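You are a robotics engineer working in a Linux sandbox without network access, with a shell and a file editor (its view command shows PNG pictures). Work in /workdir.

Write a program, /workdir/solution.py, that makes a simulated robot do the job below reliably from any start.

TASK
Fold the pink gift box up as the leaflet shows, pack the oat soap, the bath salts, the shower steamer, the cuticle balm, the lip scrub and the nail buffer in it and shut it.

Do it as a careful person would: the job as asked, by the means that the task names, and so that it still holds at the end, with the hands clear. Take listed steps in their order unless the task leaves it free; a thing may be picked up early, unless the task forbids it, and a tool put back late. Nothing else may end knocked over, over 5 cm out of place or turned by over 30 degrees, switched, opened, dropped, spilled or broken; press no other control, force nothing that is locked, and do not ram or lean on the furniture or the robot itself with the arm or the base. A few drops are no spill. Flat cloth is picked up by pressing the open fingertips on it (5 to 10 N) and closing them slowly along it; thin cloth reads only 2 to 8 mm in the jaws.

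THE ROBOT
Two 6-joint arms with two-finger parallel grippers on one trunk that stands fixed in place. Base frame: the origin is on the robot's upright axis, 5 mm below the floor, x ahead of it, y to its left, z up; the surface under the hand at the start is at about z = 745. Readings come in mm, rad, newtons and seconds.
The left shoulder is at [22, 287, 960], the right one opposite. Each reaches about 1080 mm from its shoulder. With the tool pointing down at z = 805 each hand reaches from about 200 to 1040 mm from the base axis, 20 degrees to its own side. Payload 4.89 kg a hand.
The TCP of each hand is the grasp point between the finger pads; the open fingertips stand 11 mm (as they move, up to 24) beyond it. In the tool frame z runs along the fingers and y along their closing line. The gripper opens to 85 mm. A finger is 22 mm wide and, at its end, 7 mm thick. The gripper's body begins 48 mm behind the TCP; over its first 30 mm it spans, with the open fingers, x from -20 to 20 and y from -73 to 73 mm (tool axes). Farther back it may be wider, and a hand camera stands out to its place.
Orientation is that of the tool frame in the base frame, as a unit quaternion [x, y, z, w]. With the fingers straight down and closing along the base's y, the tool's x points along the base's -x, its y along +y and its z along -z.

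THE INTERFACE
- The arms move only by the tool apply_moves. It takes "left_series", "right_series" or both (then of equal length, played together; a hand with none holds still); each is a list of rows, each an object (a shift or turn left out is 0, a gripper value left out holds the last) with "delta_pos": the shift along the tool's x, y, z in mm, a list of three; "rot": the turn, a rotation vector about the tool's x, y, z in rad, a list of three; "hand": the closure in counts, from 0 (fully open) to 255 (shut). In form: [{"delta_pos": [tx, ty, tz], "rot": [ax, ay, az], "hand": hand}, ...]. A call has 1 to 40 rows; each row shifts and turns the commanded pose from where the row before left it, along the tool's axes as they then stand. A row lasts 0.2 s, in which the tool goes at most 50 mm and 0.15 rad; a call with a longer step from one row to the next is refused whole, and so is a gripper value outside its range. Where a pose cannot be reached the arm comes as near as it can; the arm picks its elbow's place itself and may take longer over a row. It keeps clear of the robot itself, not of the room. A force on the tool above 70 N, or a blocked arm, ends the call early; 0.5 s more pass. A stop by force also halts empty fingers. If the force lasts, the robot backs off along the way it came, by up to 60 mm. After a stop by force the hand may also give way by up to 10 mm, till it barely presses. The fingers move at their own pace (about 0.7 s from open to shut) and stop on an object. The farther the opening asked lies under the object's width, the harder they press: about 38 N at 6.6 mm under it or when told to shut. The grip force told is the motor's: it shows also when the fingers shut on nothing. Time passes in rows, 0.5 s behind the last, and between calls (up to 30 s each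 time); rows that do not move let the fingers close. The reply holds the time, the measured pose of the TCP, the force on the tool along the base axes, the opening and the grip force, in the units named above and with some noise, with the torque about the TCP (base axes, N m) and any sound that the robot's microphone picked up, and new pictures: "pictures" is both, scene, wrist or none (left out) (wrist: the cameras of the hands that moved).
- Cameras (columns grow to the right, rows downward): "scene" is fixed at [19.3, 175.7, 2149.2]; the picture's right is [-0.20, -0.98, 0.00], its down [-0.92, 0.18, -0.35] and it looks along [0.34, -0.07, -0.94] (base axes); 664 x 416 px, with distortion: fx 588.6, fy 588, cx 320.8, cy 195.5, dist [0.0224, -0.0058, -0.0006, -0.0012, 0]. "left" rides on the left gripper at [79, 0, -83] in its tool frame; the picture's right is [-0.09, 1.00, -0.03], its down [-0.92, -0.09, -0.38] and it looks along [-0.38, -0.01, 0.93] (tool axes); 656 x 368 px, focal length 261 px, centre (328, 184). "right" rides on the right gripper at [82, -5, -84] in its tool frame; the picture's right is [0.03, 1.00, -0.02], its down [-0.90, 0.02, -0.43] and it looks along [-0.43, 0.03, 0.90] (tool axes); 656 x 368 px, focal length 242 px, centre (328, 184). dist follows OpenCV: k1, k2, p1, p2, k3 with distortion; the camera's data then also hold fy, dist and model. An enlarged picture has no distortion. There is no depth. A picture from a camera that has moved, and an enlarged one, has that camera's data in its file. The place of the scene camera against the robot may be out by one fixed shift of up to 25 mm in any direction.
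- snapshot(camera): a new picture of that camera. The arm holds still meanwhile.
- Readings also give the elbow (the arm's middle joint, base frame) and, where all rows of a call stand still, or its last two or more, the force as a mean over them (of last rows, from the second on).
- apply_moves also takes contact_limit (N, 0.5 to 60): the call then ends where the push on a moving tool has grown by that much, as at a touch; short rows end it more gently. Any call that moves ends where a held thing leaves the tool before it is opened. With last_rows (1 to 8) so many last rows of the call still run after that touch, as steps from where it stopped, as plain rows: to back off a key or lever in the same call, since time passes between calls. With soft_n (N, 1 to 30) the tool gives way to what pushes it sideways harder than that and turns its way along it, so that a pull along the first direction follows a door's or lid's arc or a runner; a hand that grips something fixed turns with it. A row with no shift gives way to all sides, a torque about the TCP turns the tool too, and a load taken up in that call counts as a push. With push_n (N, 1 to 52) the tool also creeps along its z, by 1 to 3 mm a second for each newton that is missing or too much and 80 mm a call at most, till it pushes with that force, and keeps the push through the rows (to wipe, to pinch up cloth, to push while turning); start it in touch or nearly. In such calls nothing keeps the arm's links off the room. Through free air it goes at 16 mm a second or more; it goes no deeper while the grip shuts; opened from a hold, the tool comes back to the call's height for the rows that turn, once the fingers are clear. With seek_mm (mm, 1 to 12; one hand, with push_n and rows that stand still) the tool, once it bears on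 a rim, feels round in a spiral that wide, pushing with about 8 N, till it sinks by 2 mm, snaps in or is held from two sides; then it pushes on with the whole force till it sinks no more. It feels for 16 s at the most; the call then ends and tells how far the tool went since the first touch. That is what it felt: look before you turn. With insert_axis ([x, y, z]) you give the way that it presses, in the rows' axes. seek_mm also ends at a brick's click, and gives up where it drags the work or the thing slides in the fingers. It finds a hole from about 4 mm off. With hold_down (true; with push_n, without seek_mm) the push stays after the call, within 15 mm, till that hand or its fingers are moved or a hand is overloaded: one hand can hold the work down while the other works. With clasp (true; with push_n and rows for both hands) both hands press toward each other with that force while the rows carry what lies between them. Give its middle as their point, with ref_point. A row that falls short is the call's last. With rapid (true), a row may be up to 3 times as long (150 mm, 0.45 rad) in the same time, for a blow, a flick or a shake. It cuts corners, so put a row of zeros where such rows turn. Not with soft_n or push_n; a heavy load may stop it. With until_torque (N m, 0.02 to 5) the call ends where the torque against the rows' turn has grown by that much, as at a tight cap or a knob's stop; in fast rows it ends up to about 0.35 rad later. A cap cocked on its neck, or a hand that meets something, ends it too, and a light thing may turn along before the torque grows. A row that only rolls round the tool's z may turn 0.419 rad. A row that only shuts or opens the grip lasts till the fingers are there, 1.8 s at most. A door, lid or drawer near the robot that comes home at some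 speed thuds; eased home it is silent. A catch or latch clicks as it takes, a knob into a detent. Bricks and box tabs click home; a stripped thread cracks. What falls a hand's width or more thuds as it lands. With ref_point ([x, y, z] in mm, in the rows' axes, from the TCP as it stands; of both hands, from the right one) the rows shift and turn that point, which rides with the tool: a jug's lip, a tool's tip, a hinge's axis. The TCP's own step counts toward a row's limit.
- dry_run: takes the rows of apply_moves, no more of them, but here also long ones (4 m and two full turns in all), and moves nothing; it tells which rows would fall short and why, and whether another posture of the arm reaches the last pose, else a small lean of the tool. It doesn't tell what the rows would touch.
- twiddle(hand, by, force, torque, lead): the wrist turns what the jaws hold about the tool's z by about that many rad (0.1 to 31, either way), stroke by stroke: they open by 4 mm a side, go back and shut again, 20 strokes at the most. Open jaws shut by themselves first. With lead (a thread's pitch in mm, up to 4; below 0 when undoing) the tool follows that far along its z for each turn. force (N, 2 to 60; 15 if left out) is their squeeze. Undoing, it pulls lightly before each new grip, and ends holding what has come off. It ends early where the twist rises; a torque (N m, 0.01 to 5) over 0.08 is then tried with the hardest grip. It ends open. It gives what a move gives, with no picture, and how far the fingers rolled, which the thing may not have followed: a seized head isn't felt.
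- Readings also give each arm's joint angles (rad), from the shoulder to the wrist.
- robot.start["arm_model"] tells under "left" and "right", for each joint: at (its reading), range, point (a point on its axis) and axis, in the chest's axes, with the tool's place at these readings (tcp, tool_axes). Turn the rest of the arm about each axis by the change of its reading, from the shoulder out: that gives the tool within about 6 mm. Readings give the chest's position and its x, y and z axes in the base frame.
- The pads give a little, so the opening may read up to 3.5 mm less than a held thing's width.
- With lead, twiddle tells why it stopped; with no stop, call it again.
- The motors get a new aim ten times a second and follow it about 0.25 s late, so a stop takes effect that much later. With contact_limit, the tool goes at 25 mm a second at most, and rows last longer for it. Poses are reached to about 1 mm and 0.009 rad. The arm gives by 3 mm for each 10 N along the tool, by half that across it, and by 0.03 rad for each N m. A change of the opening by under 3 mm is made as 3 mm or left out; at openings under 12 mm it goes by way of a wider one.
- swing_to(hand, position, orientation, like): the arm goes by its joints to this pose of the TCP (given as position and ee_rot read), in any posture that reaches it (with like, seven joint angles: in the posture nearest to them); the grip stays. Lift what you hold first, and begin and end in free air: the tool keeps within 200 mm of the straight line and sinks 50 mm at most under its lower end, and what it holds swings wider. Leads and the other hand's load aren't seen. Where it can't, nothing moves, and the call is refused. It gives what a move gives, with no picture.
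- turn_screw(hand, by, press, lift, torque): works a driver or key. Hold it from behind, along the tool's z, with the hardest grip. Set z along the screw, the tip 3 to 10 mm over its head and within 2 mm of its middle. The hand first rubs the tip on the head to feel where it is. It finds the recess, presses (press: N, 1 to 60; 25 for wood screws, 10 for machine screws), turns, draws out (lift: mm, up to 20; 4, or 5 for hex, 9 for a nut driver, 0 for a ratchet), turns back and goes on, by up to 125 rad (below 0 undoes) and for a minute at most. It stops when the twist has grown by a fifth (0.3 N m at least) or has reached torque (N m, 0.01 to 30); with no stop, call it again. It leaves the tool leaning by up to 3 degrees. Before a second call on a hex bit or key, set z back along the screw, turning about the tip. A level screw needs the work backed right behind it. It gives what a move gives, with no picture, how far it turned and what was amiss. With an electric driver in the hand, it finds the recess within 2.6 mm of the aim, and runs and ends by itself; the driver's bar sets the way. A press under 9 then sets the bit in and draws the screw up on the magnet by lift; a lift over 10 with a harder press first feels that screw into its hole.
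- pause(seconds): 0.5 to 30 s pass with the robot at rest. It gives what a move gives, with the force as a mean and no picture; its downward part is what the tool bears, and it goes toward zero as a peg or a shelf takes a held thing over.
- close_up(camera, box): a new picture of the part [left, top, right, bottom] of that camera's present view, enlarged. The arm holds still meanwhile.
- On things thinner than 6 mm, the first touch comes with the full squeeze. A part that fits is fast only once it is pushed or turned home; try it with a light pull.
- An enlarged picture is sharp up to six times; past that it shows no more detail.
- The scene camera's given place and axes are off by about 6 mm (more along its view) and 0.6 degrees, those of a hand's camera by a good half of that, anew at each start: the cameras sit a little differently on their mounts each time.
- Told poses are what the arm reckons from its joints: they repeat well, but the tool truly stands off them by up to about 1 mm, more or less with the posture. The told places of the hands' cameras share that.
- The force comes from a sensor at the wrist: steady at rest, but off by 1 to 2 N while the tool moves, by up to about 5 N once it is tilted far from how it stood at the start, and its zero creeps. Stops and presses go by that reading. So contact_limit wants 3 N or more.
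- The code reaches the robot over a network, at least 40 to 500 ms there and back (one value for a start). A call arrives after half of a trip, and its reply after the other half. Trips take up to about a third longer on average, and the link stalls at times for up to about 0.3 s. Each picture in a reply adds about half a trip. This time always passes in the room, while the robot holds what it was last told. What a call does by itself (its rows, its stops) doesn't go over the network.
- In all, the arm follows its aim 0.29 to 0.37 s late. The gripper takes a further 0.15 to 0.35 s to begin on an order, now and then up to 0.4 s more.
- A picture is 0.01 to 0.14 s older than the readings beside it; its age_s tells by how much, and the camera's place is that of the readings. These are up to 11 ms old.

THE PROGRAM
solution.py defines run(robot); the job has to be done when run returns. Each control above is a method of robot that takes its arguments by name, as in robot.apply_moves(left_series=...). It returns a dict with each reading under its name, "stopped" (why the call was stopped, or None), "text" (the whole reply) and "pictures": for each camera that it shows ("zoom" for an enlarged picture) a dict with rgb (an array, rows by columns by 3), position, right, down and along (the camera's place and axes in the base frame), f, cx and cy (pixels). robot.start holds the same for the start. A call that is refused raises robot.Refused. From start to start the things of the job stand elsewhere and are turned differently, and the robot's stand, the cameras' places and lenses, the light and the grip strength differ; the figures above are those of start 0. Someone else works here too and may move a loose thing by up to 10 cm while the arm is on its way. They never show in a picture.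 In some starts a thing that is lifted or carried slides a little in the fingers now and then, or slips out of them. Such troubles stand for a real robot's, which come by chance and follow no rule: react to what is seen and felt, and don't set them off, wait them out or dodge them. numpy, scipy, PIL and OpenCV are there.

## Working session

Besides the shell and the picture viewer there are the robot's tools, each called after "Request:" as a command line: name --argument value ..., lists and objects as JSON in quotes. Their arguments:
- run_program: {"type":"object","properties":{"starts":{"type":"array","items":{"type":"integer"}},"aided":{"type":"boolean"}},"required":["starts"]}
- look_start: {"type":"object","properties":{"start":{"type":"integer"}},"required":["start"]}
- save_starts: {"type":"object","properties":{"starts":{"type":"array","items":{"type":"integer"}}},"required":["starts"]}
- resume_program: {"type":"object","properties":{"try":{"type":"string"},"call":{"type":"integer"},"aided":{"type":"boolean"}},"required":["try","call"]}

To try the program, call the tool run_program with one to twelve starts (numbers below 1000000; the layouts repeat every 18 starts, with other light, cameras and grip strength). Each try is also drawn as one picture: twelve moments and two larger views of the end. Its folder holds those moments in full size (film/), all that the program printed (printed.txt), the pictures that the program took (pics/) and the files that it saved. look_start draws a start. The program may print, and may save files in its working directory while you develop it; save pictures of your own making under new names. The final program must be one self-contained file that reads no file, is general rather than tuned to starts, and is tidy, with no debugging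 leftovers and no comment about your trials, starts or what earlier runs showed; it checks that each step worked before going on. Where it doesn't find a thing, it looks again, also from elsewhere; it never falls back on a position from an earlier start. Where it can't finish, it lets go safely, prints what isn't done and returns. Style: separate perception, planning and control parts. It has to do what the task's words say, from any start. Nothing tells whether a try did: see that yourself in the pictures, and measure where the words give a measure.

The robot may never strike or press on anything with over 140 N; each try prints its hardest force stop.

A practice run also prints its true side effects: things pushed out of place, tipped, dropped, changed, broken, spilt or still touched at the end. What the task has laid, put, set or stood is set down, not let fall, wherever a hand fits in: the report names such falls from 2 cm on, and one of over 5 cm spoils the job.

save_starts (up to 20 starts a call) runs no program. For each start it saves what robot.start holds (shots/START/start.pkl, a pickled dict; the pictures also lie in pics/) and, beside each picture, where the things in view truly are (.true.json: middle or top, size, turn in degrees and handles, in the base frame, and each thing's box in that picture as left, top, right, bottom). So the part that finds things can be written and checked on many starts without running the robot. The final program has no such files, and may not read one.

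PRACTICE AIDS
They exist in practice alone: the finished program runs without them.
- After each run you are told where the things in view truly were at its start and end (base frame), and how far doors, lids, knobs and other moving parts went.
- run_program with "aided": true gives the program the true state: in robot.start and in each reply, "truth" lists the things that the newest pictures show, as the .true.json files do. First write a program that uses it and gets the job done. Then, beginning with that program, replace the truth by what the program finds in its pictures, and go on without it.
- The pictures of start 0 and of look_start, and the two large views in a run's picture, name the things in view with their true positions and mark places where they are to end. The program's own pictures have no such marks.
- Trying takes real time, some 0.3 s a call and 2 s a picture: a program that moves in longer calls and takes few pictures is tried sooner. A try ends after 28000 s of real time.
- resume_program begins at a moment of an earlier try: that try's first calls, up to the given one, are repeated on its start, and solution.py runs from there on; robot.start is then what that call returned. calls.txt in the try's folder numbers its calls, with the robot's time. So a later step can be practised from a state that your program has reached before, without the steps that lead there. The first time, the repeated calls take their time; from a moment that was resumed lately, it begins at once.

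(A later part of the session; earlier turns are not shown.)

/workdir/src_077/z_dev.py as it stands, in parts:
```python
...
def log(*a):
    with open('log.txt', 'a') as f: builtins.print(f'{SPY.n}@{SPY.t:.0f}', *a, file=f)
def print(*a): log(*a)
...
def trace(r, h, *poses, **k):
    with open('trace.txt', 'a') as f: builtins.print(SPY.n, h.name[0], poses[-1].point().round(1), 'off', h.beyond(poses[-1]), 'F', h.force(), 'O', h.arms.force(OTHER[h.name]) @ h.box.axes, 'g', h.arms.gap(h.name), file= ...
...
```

```bash
cd /workdir && sed -n 1,5p runs/078_start2009/trace.txt | cut -c1-300; awk -F'[@ ]' '$1>=222 && $1<=256' runs/078_start2009/trace.txt | cut -c1-260; cat src/z_dev.py; cat dev/ld.py
```

```text
6 l [ 0.  0. 14.] off [-0.6 -0.1 -0.1] F [-0.1 -0.   0.1] O [0.3 0.1 0.2] g 0.0
7 l [  0.   0. -18.] off [-0.8 -0.  18.4] F [ 0.5 -1.2  0.3] O [0.4 0.1 0.4] g 0.0
27 l [ 0.  29.3  8.5] off [-0.6  0.2  0.4] F [0.4 0.5 0.6] O [0.2 0.5 0.8] g 0.0
28 l [ 0.  29.3 -1.5] off [-0.4  0.3  5.2] F [ 0.7 -0.2  2.4] O [-0.1  0.3  0.8] g 0.0
29 l [ 0.1 27.1 -3.7] off [-0.4  2.2  6.4] F [-4.5  4.9 21.8] O [0.5 0.5 0.5] g 0.0
223 r [  0.  -94.5  67.5] off [-0.8  0.   1. ] F [ 0.2 -0.9 -0.7] O [-1.8  1.5 35.3] g 0.0
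224 r [  0.  -74.7  49.2] off [-0.8  0.4  4.4] F [-0.8 -0.1  4.2] O [-2.3  1.7 35.7] g 0.0
225 r [  0.  -78.8  51.4] off [-1.3 -0.2  2.2] F [-2.4 -0.6  1.4] O [-1.9  1.9 35.1] g 42.0
226 r [  0.  -76.7  41.6] off [-0.8  0.4  2.7] F [-1.2  0.4  2.2] O [-1.9  1.9 35. ] g 36.0
227 r [  0.  -75.2  30.3] off [-0.9 -0.6  2. ] F [-1.2 -0.1  2.9] O [-1.7  1.7 34.9] g 32.5
228 r [  0.  -77.2  17.2] off [-1.2  0.4  1.5] F [-0.5  1.1  2.1] O [-1.9  1.7 35.5] g 28.7
229 r [  0.  -78.2   8.3] off [-0.5 -0.1  2.4] F [-2.4  1.5  1.9] O [-1.6  1.5 35.3] g 25.9
230 r [  0.  -80.7  10.6] off [-0.7  0.3  1. ] F [-3.   2.3 -1.3] O [-1.9  1.4 35.3] g 21.7
231 r [  0.  -83.2  12.8] off [-1.1  2.1  0.6] F [-1.8  6.7 -0.1] O [-1.6  1.  35.5] g 17.5
234 r [  0.  -85.2  14.9] off [-1.1  3.1 -0.7] F [-2.6  7.8 -0.4] O [-3.2  1.1 39.4] g 16.8
235 r [  0.  -88.7  16. ] off [-1.1  4.1 -1.2] F [-2.8 13.5 -0.5] O [-3.2  0.7 40.1] g 12.9
236 r [  0.  -88.7  13. ] off [-1.1  3.8  1.8] F [-3.5  9.7  1. ] O [-2.7  0.2 39.6] g 12.2
237 r [  0.  -87.7  14.7] off [-0.2 -0.1  0. ] F [-2.3 -0.2 -0.4] O [-3.4  1.9 39.6] g 20.3
238 r [  0.  -87.7  79.7] off [-0.4  0.7  0.6] F [-2.1 -0.2 -0.4] O [-2.8  2.3 38.7] g 20.3
239 r [  0.  -83.2  75.8] off [ 0.2  0.5 -0. ] F [-2.4 -0.3 -0.3] O [-3.1  1.9 39.4] g 0.0
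240 r [  0.  -83.2  56.8] off [-0.   0.1  0.1] F [-2.2 -0.2  0. ] O [-2.8  2.  39.1] g 0.0
242 r [  0.  -83.2  46.8] off [-0.1  0.4  6.9] F [-3.2 -0.2  0.9] O [-2.8  1.7 39.7] g 0.0
243 r [ -0.5 -83.2  50.4] off [0.3 0.5 3. ] F [-2.7 -0.8  6.4] O [-2.5  1.6 39.6] g 0.0
244 r [ -1.1 -83.4  47.9] off [0.9 0.7 5.2] F [-3.8 -2.1 11. ] O [-2.3  1.4 39.2] g 0.0
245 r [ -1.9 -83.9  47.4] off [1.8 1.2 5.6] F [-0.5 -0.4 10.5] O [-2.3  1.8 39.5] g 0.0
246 r [  0.  -83.2  53.7] off [-0.3  0.2  0.2] F [-1.5 -0.1  1.2] O [-2.4  1.5 39.7] g 0.0
247 r [ -0.2 -83.2  46.6] off [-0.2  0.4  6.4] F [-2.9 -2.5 12.5] O [-2.1  1.8 39.2] g 0.0
248 r [ -0.9 -83.8  40.9] off [ 0.4  0.9 11.5] F [-4.8 -5.1 23.3] O [-1.7  1.8 38.7] g 0.0
249 r [ -2.  -84.9  40.2] off [ 1.5  1.9 12.1] F [-1.2 -0.3 22.5] O [-1.5  1.5 38.7] g 0.0
250 r [  0.  -83.2  53.7] off [-0.2 -0.3  0.2] F [-2.6 -0.   0.5] O [-2.3  1.3 39.1] g 0.0
251 r [ -0.4 -83.2  40.4] off [ 0.6  0.4 11.7] F [-5.6 -5.4 25.1] O [-1.4  2.  38.4] g 0.0
252 r [ -1.7 -84.4  31.4] off [ 1.7  2.  20.4] F [-4.5 -4.7 40.6] O [-0.8  2.1 37.8] g 0.0
253 r [  0.  -83.2  53.7] off [-0.2  0.2  0.2] F [-2.4 -0.4 -0.3] O [-2.4  1.8 39.7] g 0.0
254 r [  0.  -83.2  83.8] off [ 0.3  0.2 -0.1] F [-2.1 -0.4 -0.5] O [-2.   1.9 39. ] g 0.0


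# ---------------------------------------------------------------- dev only
import pickle, base64, traceback, builtins
from PIL import Image
np.set_printoptions(suppress=True, precision=1, linewidth=200)
PLACE = ("x", "y", "yaw")
STATE = None; UNTIL = 99
ONLY = None
class Spy:
    def __init__(s, r): s.r = r; s.start = r.start; s.Refused = r.Refused; s.n = 0; s.T = {}; s.t = 0; s.N = {}
    def __getattr__(s, name):
        def f(**k):
            s.n += 1; o = getattr(s.r, name)(**k); s.t = o.get('time', s.t)
            if o.get('pictures'):
                for t in o.get('truth') or []:
                    key = t['name'].replace('pink gift ', '').replace('box ', ''); s.T[key] = t; s.N[key] = s.n
            if o.get('stopped') and 'as was asked' not in o['stopped']: log('  STOP', o['stopped'][:150])
            for l in o['text'].split('\n'):
                if l.startswith('heard') or (name == 'apply_moves' and not re.match(r'(time|head pan|left_|right_|\w+ joints allow|chest|stop|$)', l)): log('  TXT', l[:200])
            return o
        return f
def log(*a):
    with open('log.txt', 'a') as f: builtins.print(f'{SPY.n}@{SPY.t:.0f}', *a, file=f)
def print(*a): log(*a)
NAMES = {k: k.replace('near', 'left').replace('far', 'right') for k in PANELS}
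NAMES.update({'near wall': 'left side', 'far wall': 'right side', 'near wing': 'left lid wing', 'far wing': 'right lid wing', 'tuck flap': 'lid flap'})
def tplace():
    T = {k: t for k, t in SPY.T.items() if SPY.N[k] >= SPY.n - 1}
    L = {'left side': (-95.7, 0), 'right side': (95.7, 0), 'front wall': (0, -89.7), 'back wall': (0, 89.7)}
    P = [L[k] for k in L if k in T]; W = [T[k]['pivot'][:2] for k in L if k in T]
    if 'box' in T: P += [(0, 0)]; W += [T['box']['centre'][:2]]
    if len(P) < 2: return None
    P = np.array(P) @ (1, 1j); W = np.array(W) @ (1, 1j)
    q = np.sum((W - W.mean()) * np.conj(P - P.mean())); q /= abs(q); c = W.mean() - q * P.mean()
    return vec(c.real, c.imag, np.degrees(np.angle(q)))
def compare(box):
    t = tplace(); e = vec(*[box[k] for k in PLACE])
    o = f"at{e.round().astype(int).tolist()}" + ('' if t is None else f" err{(e - t).round(1).tolist()}")
    for k in PANELS:
        tv = SPY.T.get(NAMES[k], {}).get('now') if SPY.N.get(NAMES[k], -9) >= SPY.n - 1 else None
        if (abs(box[k]) > 1.5 or abs(tv or 0) > 1.5) and not (abs(box[k] - 90) < 1.5 and abs((90 if tv is None else tv) - 90) < 2.5):
            o += f" {''.join(w[0] for w in k.split())}{'g' * ('wing' in k)}={box[k]:.0f}" + ('' if tv is None else f'/{tv:.0f}')
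    return o.replace(', ', ',')
def hook(name, after=None, before=None, owner=None):
    f = getattr(owner, name) if owner else globals()[name]
    def g(*a, **k):
        if before: before(*a, **k)
        r = f(*a, **k)
        if after: after(r, *a, **k)
        return r
    setattr(owner, name, g) if owner else globals().__setitem__(name, g)
def state(j): return dict(box=dict(j.box), mounts=j.mounts, room=tuple(j.room), things={k: tuple(t) for k, t in j.things.items()}, clicks=j.arms.clicks, n=SPY.n)
def keep(name, o):
    with open(name + '.pkl', 'ab') as f: pickle.dump(o, f)
hook('locate', lambda r, v, b, s: (log(f'look {r.points} {r.share:.2f}', compare(r.box)), keep('looks', dict(n=SPY.n, box=dict(b), sought=s, fit=dict(r.box), mounts=JOB.mounts, T={k: t for k, t in SPY.T.items() if SPY.N[k] == SPY.n}))))
hook('confirm', lambda r, j, h, **k: log(f'  confirm {LAST[0].points} {LAST[0].share:.2f}', compare(LAST[0].box).split(' ')[1:2]), owner=Bench)
LAST = [None]
hook('fit_outline', lambda r, *a: LAST.__setitem__(0, r))
hook('follow_edge', lambda r, h, m, p, z: log(f'  lift {r} push{p:.1f} z{z:.1f}'))
def trace(r, h, *poses, **k):
    with open('trace.txt', 'a') as f: builtins.print(SPY.n, h.name[0], poses[-1].point().round(1), 'off', h.beyond(poses[-1]), 'F', h.force(), 'O', h.arms.force(OTHER[h.name]) @ h.box.axes, 'g', h.arms.gap(h.name), file=f)
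hook('move', trace, owner=Hand)
hook('find_things', lambda r, *a: log('  things', ' '.join(f"{k.split()[1]}:{t.score:.2f}" + (f"{(t.top[:2] - SPY.T[k]['centre'][:2]).round().astype(int).tolist()}" if k in SPY.T else '') for k, t in r.items()).replace(', ', ',')))
hook('press', lambda r, h, p, f: log(f'  press {h.force().round()}'), owner=Hand)
hook('touch', lambda r, h, p, s: log(f'  touch {h.name} {r:.1f}'), owner=Hand)
def _plan(j, task, work, check=False):
    p = j.plan(task); h = p.hold and p.hold.pose
    keep('states', dict(state(j), step=None))
    log(f"{type(p.way.motion).__name__} {p.way.hand}{' flip' * p.way.flipped} m{p.margin:.0f}" + (f" hold{h.point()[:2].round()} to{bearing(-h.R[:, 2]):.0f}/{np.degrees(np.arccos(-h.R[2, 2])):.0f} cam{bearing(h.R[:, 0]):.0f}" if h else ''))
hook('perform', before=_plan, owner=Bench)
hook('survey', lambda r, j: log('survey', compare(j.box), f"z{j.box['z']:.1f}", SPY.T.get('box', {}).get('centre'), j.mounts, f"far{j.room.far - j.box['x']:.0f}"), owner=Bench)
_check = Arms._check_arrival
def check(a, hands):
    aims = dict(a.aim)
    try: _check(a, hands)
    except Setback:
        for h in hands: log('  ASTRAY', h, aims[h].p, a.pose(h).p - aims[h].p, Rotation.from_matrix(a.pose(h).R @ aims[h].R.T).as_rotvec(degrees=True), a.force(h), a.reading[h + '_joint angles'])
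        raise
Arms._check_arrival = check
_run, _steps = run, Job.steps
def steps(j):
    global JOB; JOB = j; first = 0
    if STATE:
        s = pickle.loads(base64.b64decode(STATE)); first = s['step']; SPY.n = s['n']
        j.box, j.mounts, j.room, j.things, j.arms.clicks = Box(s['box']), s['mounts'], Room(*s['room']), {k: Thing(*t) for k, t in s['things'].items()}, s['clicks']
    def one(i, f):
        log(f'STEP {i}'); keep('states', dict(state(j), step=i)); f()
    return [(n, partial(one, i, f)) for i, (n, f) in enumerate(_steps(j))][first:UNTIL] if not ONLY else [(n, partial(one, i, f)) for i, (n, f) in enumerate(_steps(j)) if i in ONLY]
Job.steps = steps
def run(robot):
    global SPY; SPY = Spy(robot)
    try: _run(SPY)
    except Exception: log(traceback.format_exc()[-900:])
    builtins.print([l[:90] for l in open('log.txt') if 'setback' in l or 'not done' in l or 'Error' in l][:4])
import pickle,json,glob,time,sys
from PIL import Image
for f in sorted(glob.glob('/workdir/src/[a-y]_*.py')): exec(compile(open(f).read(),f,'exec'))
np.set_printoptions(suppress=True,precision=1,linewidth=200)
def start(s): return pickle.load(open(f'/workdir/shots/{s}/start.pkl','rb'))
def truth(s):
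    T={}
    for c in ('scene','left','right'):
        d=json.load(open(f'/workdir/shots/{s}/pics/000_{c}.true.json')); T.update({t['name']:t for t in (d if isinstance(d,list) else d['things'])})
    return T
def tbox(s):
    T=truth(s)['pink gift box']; return Box.flat(*T['centre'][:2],T['centre'][2]-1,T['yaw'])
def pic(path):
    p=json.load(open(path[:-4]+'.json')); p['rgb']=np.array(Image.open(path).convert('RGB')); return p
def overlay(v,box,k=2):
    im=cv2.resize(v.rgb.astype(np.uint8),None,fx=k,fy=k,interpolation=cv2.INTER_CUBIC)
    for q in v.project(box.edges()[0]):
        if abs(q).max()<2000: cv2.circle(im,tuple(np.round((q+.5)*k-.5).astype(int).tolist()),1,(0,0,255),-1)
    return im
def loadall(p):
    o=[]
    with open(p,'rb') as f:
        try:
            while 1: o.append(pickle.load(f))
        except EOFError: return o
def snaps(run):
    """call number -> picture file"""
    calls=[int(l.split()[0]) for l in open(f'/workdir/runs/{run}/calls.txt') if 'snapshot' in l]
    fs=[f for f in sorted(glob.glob(f'/workdir/runs/{run}/pics/*.png'),key=lambda f:int(f.split('/')[-1].split('_')[0])) if '/000_' not in f]
    return dict(zip(calls[::-1],fs[::-1]))
def tile(ims,cols,path='/tmp/a.png'):
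    ims=list(ims)+[np.zeros_like(ims[0])]*(-len(ims)%cols)
    Image.fromarray(np.vstack([np.hstack(ims[i:i+cols]) for i in range(0,len(ims),cols)])).save(path)
def getview(run,n,mounts,box):
    f=snaps(run)[n]; h='left' if 'left' in f else 'right'; return View(h,pic(f),mounts[h],box)
def marks(v,box,k=1.5):
    im=cv2.resize(v.rgb.astype(np.uint8),None,fx=k,fy=k,interpolation=cv2.INTER_CUBIC)
    cs,_=cv2.findContours(cv2.resize(v.silhouette(box.faces()),None,fx=k,fy=k),cv2.RETR_LIST,cv2.CHAIN_APPROX_NONE); cv2.drawContours(im,cs,-1,(0,0,255),1)
    for q in match_outline(v,box,4).pixels: cv2.circle(im,tuple(np.round((q+.5)*k-.5).astype(int).tolist()),2,(0,255,0),-1)
    return im
def evid(v,k=1.5): return cv2.resize(np.dstack([(v.evidence*110+128).astype(np.uint8)]*3),None,fx=k,fy=k)
```

View /workdir/runs/078_start2009/film.png

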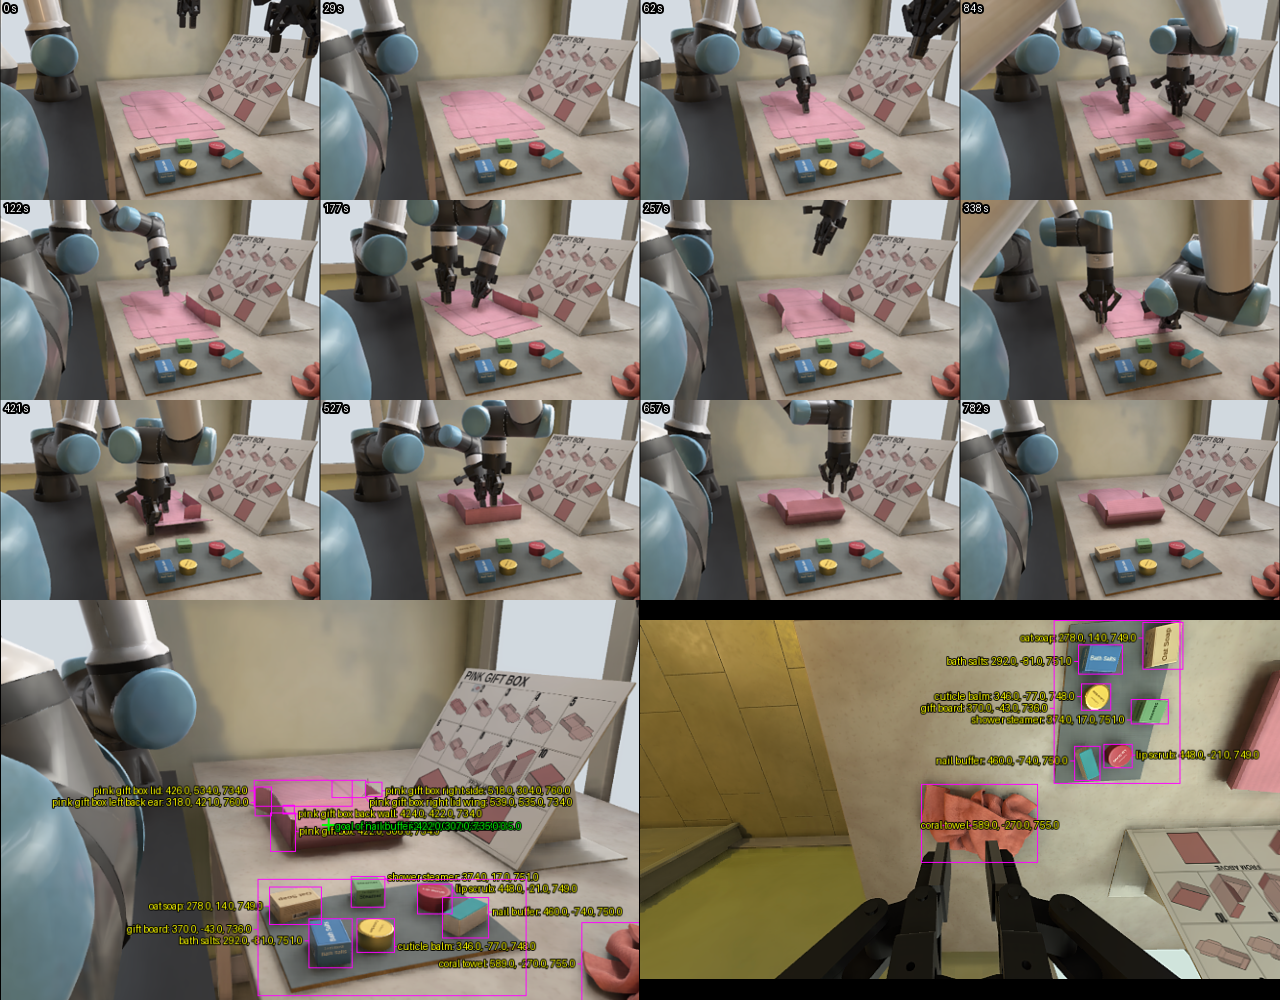

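```bash
cd /workdir && cat > dev/rolls.py <<'E'
import sys,glob,re
for d in sorted(sum([glob.glob(f'/workdir/runs/{r}_start*') for r in sys.argv[1:]],[])):
    try: L=open(d+'/log.txt').read().split('\n'); T={int(l.split()[0]):l for l in open(d+'/trace.txt')}
    except Exception: continue
    for i,l in enumerate(L):
        if ' Roll ' in l:
            n0=int(l.split('@')[0]); ev=[]
            for m in L[i+1:]:
                if ' look ' in m or not m: break
                if 'click' in m: ev.append((int(m.split('@')[0]),'click'*m.count('click')))
                if 'STOP' in m: ev.append((int(m.split('@')[0]),'stop'))
                if 'setback' in m: ev.append((int(m.split('@')[0]),'SETBACK'))
                if 'confirm' in m: err=m.split('err')[-1][:-2]
            n1=int(m.split('@')[0]) if m else n0+50
            last=[n for n in T if n0<n<n1 and re.search(r'\[\s*0\.\s+-88\.7\s+13\.',T[n])]
            if last:
                t=T[last[0]]; print(d.split('/')[-1],l.split('Roll')[1][:12],err,'F',t.split('F')[1].split('O')[0],'g',t.split(' g ')[1].strip(),[(n-last[0],e) for n,e in ev], re.findall(r'[nf]w=\d+/\d+',L[i-1]))
            else: print(d.split('/')[-1],'no last',ev)
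E
python3 dev/rolls.py 071 072 073 074 075 076 078 | cut -c1-200
```

```text
071_start19  right m20 h [0.0,-2.8,-0.2] F  [-2.8  5.8  0.9]  g 6.5 [(5, 'clickclick')] ['fw=47/45']
071_start20  right m20 h [-0.7,-1.5,-0.1] F  [-3.   1.5 -0.5]  g 6.5 [(5, 'clickclick')] ['fw=49/48']
071_start21  right m20 h [-0.1,-2.3,0.7] F  [-1.2  4.   4.8]  g 6.8 [(-4, 'stop'), (5, 'clickclick')] ['fw=52/50']
071_start22  right m20 h [-0.1,-3.5,0.1] F  [-0.6  6.4 -1.3]  g 6.5 [(5, 'clickclick')] ['fw=52/50']
071_start23  right m20 h [-0.1,-1.5,-0.1] F  [-2.7  3.6  3.1]  g 6.5 [(5, 'clickclick')] ['fw=51/50', 'nw=87/90']
071_start25  right m20 h [-1.3,-2.4,0.0] F  [-1.2  4.4  0.4]  g 6.4 [(5, 'clickclick')] ['fw=41/36']
071_start28  right m20 h [-1.2,-1.1,0.1] F  [0.7 3.1 1. ]  g 6.4 [(-4, 'stop'), (5, 'clickclick')] ['fw=44/44', 'nw=92/90']
071_start29 no last [(273, 'stop'), (276, 'SETBACK')]
071_start29 no last [(313, 'stop'), (316, 'SETBACK')]
071_start29 no last [(352, 'stop'), (355, 'SETBACK')]
071_start29 no last [(390, 'stop'), (393, 'SETBACK')]
071_start31  right m20 h [-0.2,-2.1,0.1] F  [-0.9  4.9 -0.9]  g 6.4 [(-4, 'stop'), (5, 'clickclick')] ['fw=51/50']
071_start33  right m20 h [0.9,-1.3,-0.3] F  [0.5 7.3 1.3]  g 6.7 [(5, 'clickclick')] ['fw=53/50']
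072_start38  right m20 h [0.1,-2.1,0.0] F  [-1.1  5.7 -0.8]  g 6.5 [(5, 'clickclick')] ['fw=51/50']
072_start44  right m20 h [-0.9,-2.2,0.1] F  [-0.6  0.7  3. ]  g 6.5 [(-6, 'stop'), (5, 'clickclick')] ['fw=44/43']
072_start48  right m20 h [-0.2,-1.1,-0.1] F  [2.7 7.4 1.4]  g 6.4 [(-6, 'stop'), (-3, 'stop'), (5, 'clickclick')] ['fw=50/48']
072_start50  right m20 h [0.2,-2.0,-0.1] F  [ 1.3  7.9 -1.7]  g 6.8 [(-5, 'stop'), (5, 'clickclick')] ['fw=44/39']
072_start52  right m20 h [-0.3,-1.9,0.1] F  [-1.2  4.   0.2]  g 6.4 [(5, 'clickclick')] ['fw=52/50']
072_start53  right m20 h [-0.8,-1.7,-0.5] F  [2.6 0.7 5.9]  g 6.5 [(-4, 'stop'), (5, 'clickclick')] ['fw=52/49']
072_start67  right m11 h [-0.6,-2.9,0.3] F  [-2.7  7.4  1. ]  g 6.5 [(-6, 'stop'), (5, 'clickclick')] ['fw=50/50']
076_start1998  right m20 h [-0.8,-1.0,0.1] F  [ 2.5  3.1 -0.2]  g 6.4 [(5, 'clickclick')] ['fw=41/42']
076_start2001  right m20 h [0.6,-1.8,0.0] F  [1.1 6.  0.3]  g 7.6 [] ['fw=53/50']
076_start2001  right m20 h [0.2,-1.5,0.1] F  [1.7 8.1 1.6]  g 6.4 [(5, 'clickclick')] []
076_start2004  right m20 h [-0.1,-1.7,-0.5] F  [-2.7  6.2  0.2]  g 6.4 [(-4, 'stop'), (5, 'clickclick')] ['fw=52/50']
076_start2006  right m20 h [-0.1,-0.8,0.0] F  [-0.3 11.   0.7]  g 10.4 [] ['fw=51/50']
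076_start2006  right m20 h [0.2,0.1,0.1] F  [-3.4  3.   4.3]  g 6.4 [(5, 'clickclick')] []
076_start2007  right m20 h [-0.7,-0.8,-0.0] F  [-1.8  3.5  4.3]  g 6.3 [(-5, 'stop'), (-4, 'stop'), (5, 'clickclick')] ['fw=51/50']
076_start2011  right m15 h [-0.4,-1.3,0.4] F  [-1.2  2.7 -0.7]  g 6.8 [(-8, 'stop'), (5, 'clickclick')] ['fw=32/32']
076_start2012  right m20 h [0.0,-1.0,0.2] F  [ 1.7  1.5 -2. ]  g 6.4 [(5, 'clickclick')] ['fw=51/50']
076_start2015  right m20 h [0.8,-4.2,0.1] F  [-1.2  8.1 -4.6]  g 6.5 [(5, 'clickclick')] ['fw=52/50']
078_start2005  right m20 h [-1.4,-3.1,-0.0] F  [-3.3  4.7  4.3]  g 6.4 [(-4, 'stop'), (5, 'clickclick')] ['fw=51/50']
078_start2009  right m20 h [-0.7,-1.3,0.0] F  [-3.5  9.7  1. ]  g 12.2 [(-4, 'stop')] ['fw=52/50']
078_start2009 no last [(290, 'stop'), (293, 'SETBACK')]
078_start2009 no last [(328, 'stop'), (331, 'SETBACK')]
078_start2009 no last [(366, 'stop'), (369, 'SETBACK')]
078_start2011  right m12 h [-0.5,-1.6,0.3] F  [1.1 2.  5.6]  g 6.5 [(-11, 'stop'), (-5, 'stop'), (-4, 'stop'), (0, 'clickclick')] ['fw=45/45']
078_start2020  right m20 h [0.2,-1.1,0.0] F  [-1.7  6.3  1. ]  g 6.3 [(5, 'clickclick')] ['fw=52/50']
078_start2026  right m20 h [-0.3,-2.4,0.0] F  [-0.4  6.5  3.5]  g 6.4 [(5, 'clickclick')] ['fw=52/50']
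078_start2027  right m20 h [0.6,-1.1,-0.3] F  [-0.7  7.7 -1.2]  g 6.4 [(5, 'clickclick')] ['fw=45/43']
078_start2028  right m20 h [-1.0,-1.0,0.2] F  [-1.4  8.8 -1.1]  g 6.5 [(5, 'clickclick')] ['fw=51/50']
078_start2032  right m20 h [-1.1,-2.3,0.3] F  [-2.7  1.9  1.4]  g 6.4 [(-8, 'stop'), (5, 'clickclick')] ['fw=51/50']
078_start2042  right m20 h [-0.1,-4.1,0.1] F  [0.3 4.9 2.4]  g 6.4 [(5, 'clickclick')] ['fw=52/50']
```

```bash
cd /workdir && cat > dev/rolls2.py <<'E'
import sys,glob,re
for d in sorted(sum([glob.glob(f'/workdir/runs/{r}_start*') for r in sys.argv[1:]],[])):
    try: T=open(d+'/trace.txt').read().split('\n')
    except Exception: continue
    for i,t in enumerate(T):
        if re.search(r'\[\s*0\.\s+-88\.7\s+13\.',t):
            o=[]
            for u in T[i-5:i+1]:
                F=[float(x) for x in u.split('F [')[1].split(']')[0].split()]
                o.append(f"{float(u.split(' g ')[1]):4.1f}({F[1]:3.0f},{F[2]:3.0f})")
            u=T[i-10]; F=[float(x) for x in u.split('F [')[1].split(']')[0].split()]
            print(d.split('/')[-1].ljust(14),' '.join(o),'top',F[1:], u.split('off')[1].split('F')[0])
E
python3 dev/rolls2.py 071 072 076 078 | cut -c1-200; awk '$1>=283 && $1<=294' runs/078_start2009/trace.txt
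```

```text
071_start19    25.2(  1,  2) 21.5(  2,  0) 17.2(  8,  0) 12.5(  7, -0)  6.5(  7, -5)  6.5(  6,  1) top [-0.1, 5.7]  [0.2 1.  4.2] 
071_start20    26.3( -1,  1) 20.9( -2, -2) 17.6(  2, -3) 13.7(  2, -5)  6.5(  2, -7)  6.5(  2, -0) top [-1.2, 3.7]  [0.1 0.8 4.9] 
071_start21    27.6(  1,  2) 21.2(  2,  0) 18.4(  8,  1) 11.6( -0,  1)  6.4(  7,  0)  6.8(  4,  5) top [-0.6, 7.4]  [0.2 0.6 4.1] 
071_start22    27.9(  1,  1) 21.1(  2, -2) 18.0( 11, -6) 13.6(  9, -7)  6.5(  7, -6)  6.5(  6, -1) top [-0.1, 4.4]  [-0.   0.8  2.6] 
071_start23    25.9(  2,  2) 21.1(  3, -1) 17.2(  6, -1) 16.1(  8,  0)  6.5(  4,  0)  6.5(  4,  3) top [0.8, 5.4]  [ 0.2 -0.   4.1] 
071_start25    25.5(  0,  6) 20.7(  3, -0) 17.9(  5,  1) 14.0(  6, -3)  6.4(  5, -4)  6.4(  4,  0) top [0.5, 6.5]  [-0.2  1.   3.1] 
071_start28    25.5( -1,  1) 21.2(  0, -1) 18.3(  4, -1) 11.9( -2, -0)  6.4(  5, -0)  6.4(  3,  1) top [-2.4, 4.5]  [0.5 1.2 5.1] 
071_start31    25.5(  4, -1) 21.6(  4, -5) 17.6( 10, -4) 12.0(  1, -4)  6.4(  8, -4)  6.4(  5, -1) top [0.7, 1.6]  [0.1 0.6 4.2] 
071_start33    25.5(  0,  3) 22.1(  3, -0) 18.5( 10, -4) 13.7(  9, -5)  6.7(  8, -5)  6.7(  7,  1) top [0.0, 7.8]  [0.1 0.3 3.2] 
072_start38    25.7(  3,  0) 21.1(  5, -3) 17.5(  8, -2) 12.7(  5, -5)  6.5(  6, -2)  6.5(  6, -1) top [1.3, 3.2]  [0.3 0.1 4.2] 
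072_start44    27.5(  0,  1) 21.6( -0, -1) 17.7(  3, -1) 13.6(  2, -4)  6.5(  1, -3)  6.5(  1,  3) top [-0.4, 5.9]  [-0.3  0.6  3.5] 
072_start48    26.0(  2,  2) 21.6(  5, -0) 18.0( 11,  1) 13.2(  7,  1)  6.4(  8, -4)  6.4(  7,  1) top [0.4, 7.3]  [-0.1  0.6  4.5] 
072_start50    27.7(  1,  2) 21.2(  4, -2) 16.9(  7, -5) 13.0(  8, -7)  6.8(  9, -6)  6.8(  8, -2) top [0.2, 5.0]  [-0.   0.8  3.1] 
072_start52    26.0(  3,  0) 21.3(  4, -2) 18.5(  8, -2) 14.8(  9, -2)  6.4(  6, -6)  6.4(  4,  0) top [1.0, 4.3]  [-0.3  0.5  2.9] 
072_start53    25.6(  1,  2) 21.7(  2,  0) 17.7(  7,  0) 14.1(  3,  2)  6.5(  1,  3)  6.5(  1,  6) top [-1.2, 5.5]  [0.  1.4 3.6] 
072_start67    26.8(  1,  6) 21.7(  4,  2) 18.1(  8,  1) 14.4(  8, -2)  6.5( 10, -4)  6.5(  7,  1) top [2.9, 5.9]  [-0.1  1.6  4.9] 
076_start1998  25.3(  2,  1) 20.9(  4, -3) 17.6(  7, -1) 14.1(  6, -8)  6.4(  5, -8)  6.4(  3, -0) top [1.1, 3.7]  [0.7 1.2 3.8] 
076_start2001  26.0(  3,  2) 21.6(  4, -0) 18.0(  7,  0) 16.8( 10, -2)  7.6(  6, -3)  7.6(  6,  0) top [1.5, 5.9]  [-0.6  1.6  4.5] 
076_start2001  25.2(  1,  0) 21.2(  2,  0) 16.4(  2,  0) 12.4(  2,  0)  6.4(  9, -3)  6.4(  8,  2) top [1.2, 0.1]  [-0.4 -0.9  0.4] 
076_start2004  25.3(  2, -2) 21.6(  4, -3) 18.0(  8, -3) 11.2(  5, -4)  6.4(  9, -3)  6.4(  6,  0) top [-0.5, 2.9]  [-0.3  0.9  3.4] 
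076_start2006  25.6(  3,  4) 22.0(  4,  1) 18.0(  8,  1) 16.4( 11, -3) 11.6( 12, -5) 10.4( 11,  1) top [0.5, 7.6]  [-0.5  0.6  3.4] 
076_start2006  25.2(  1,  3) 20.0( -1, -1) 15.2(  1,  1) 12.8(  4, -3)  7.2(  5, -2)  6.4(  3,  4) top [1.8, 1.9]  [-1.2 -0.3  0.4] 
076_start2007  25.5(  2,  2) 20.6(  3, -2) 17.5(  7, -0) 13.6(  3,  1)  6.3(  4, -0)  6.3(  4,  4) top [-0.7, 6.4]  [-0.1  0.1  3.2] 
076_start2011  26.4(  1,  2) 20.3(  1, -2) 17.7(  3, -2) 12.0(  2, -6)  6.8(  4, -6)  6.8(  3, -1) top [-0.1, 4.9]  [-0.6  0.4  4.2] 
076_start2012  26.0(  1,  2) 21.6(  2, -2) 18.0(  5, -2) 16.5(  8, -4)  8.4(  6, -8)  6.4(  2, -2) top [-1.4, 4.7]  [-0.7  0.7  3.1] 
076_start2015  27.6(  2,  1) 21.3(  5, -3) 17.7( 10, -1) 14.4( 11, -2)  6.5( 10, -9)  6.5(  8, -5) top [1.3, 4.2]  [-0.7  1.   3.8] 
078_start2005  26.5(  0,  0) 20.9(  1, -1) 17.6(  8, -2) 12.0( -0, -2)  6.4(  6, -1)  6.4(  5,  4) top [-1.6, 5.0]  [0.4 0.6 3.5] 
078_start2009  25.9(  2,  2) 21.7(  2, -1) 17.5(  7, -0) 16.8(  8, -0) 12.9( 14, -0) 12.2( 10,  1) top [-0.1, 4.2]  [-0.8  0.4  4.4] 
078_start2011  25.6(  0,  2) 20.3( -1, -3) 17.7(  3, -0) 13.1( -1,  5)  7.6(  2,  3)  6.5(  2,  6) top [-0.3, 4.5]  [0.8 0.7 4.1] 
078_start2020  25.2(  3,  4) 21.6(  4,  2) 18.1(  8,  2) 15.5( 10,  1)  6.3(  7, -3)  6.3(  6,  1) top [0.1, 9.4]  [0.  0.3 2.9] 
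078_start2026  26.0(  2,  1) 21.6(  4, -1) 18.0( 11, -2) 15.2( 11, -0)  6.4(  9, -1)  6.4(  6,  4) top [-0.2, 6.7]  [-0.3  0.6  4. ] 
078_start2027  25.5( -0,  1) 21.1(  1, -2) 17.6(  6, -4) 13.2(  7, -6)  6.4(  7, -6)  6.4(  8, -1) top [-1.9, 5.1]  [-0.4  0.3  3.5] 
078_start2028  25.5(  5,  0) 20.8(  6, -2) 18.0( 10, -2) 14.0( 10, -5)  6.5(  9, -5)  6.5(  9, -1) top [4.4, 3.8]  [0.1 0.4 4.9] 
078_start2032  26.5( -2,  4) 20.5( -0, -1) 17.9(  1, -0) 14.7(  3, -4)  6.4(  3, -5)  6.4(  2,  1) top [-2.4, 5.8]  [0.4 0.7 3.1] 
078_start2042  26.0(  2,  4) 22.0(  4,  1) 17.6(  9, -0) 14.8( 10,  1)  6.4(  6,  1)  6.4(  5,  2) top [1.9, 6.6]  [-0.6  1.7  3.8] 
284 r [  0.  -94.5  67.5] off [-1.  -0.2  1.1] F [ 0.2 -0.3 -0.3] O [-1.4  1.9 31. ] g 0.0
285 r [  0.  -74.7  49.2] off [-1.3  0.1  5.8] F [-2.  -1.5  8.8] O [-1.5  2.4 31.1] g 0.0
286 r [  0.  -78.8  51.4] off [-1.7 -0.4  1. ] F [-1.8 -0.1  0.1] O [-1.3  1.5 31.7] g 42.0
287 r [  0.  -76.7  41.6] off [-1.9 -1.  10.1] F [-5.  -7.  19.7] O [-1.1  2.8 30.2] g 38.1
288 r [  0.  -75.2  30.3] off [-2.  -2.  18.9] F [-10.5 -14.9  38.2] O [-0.2  3.1 28.9] g 37.1
```

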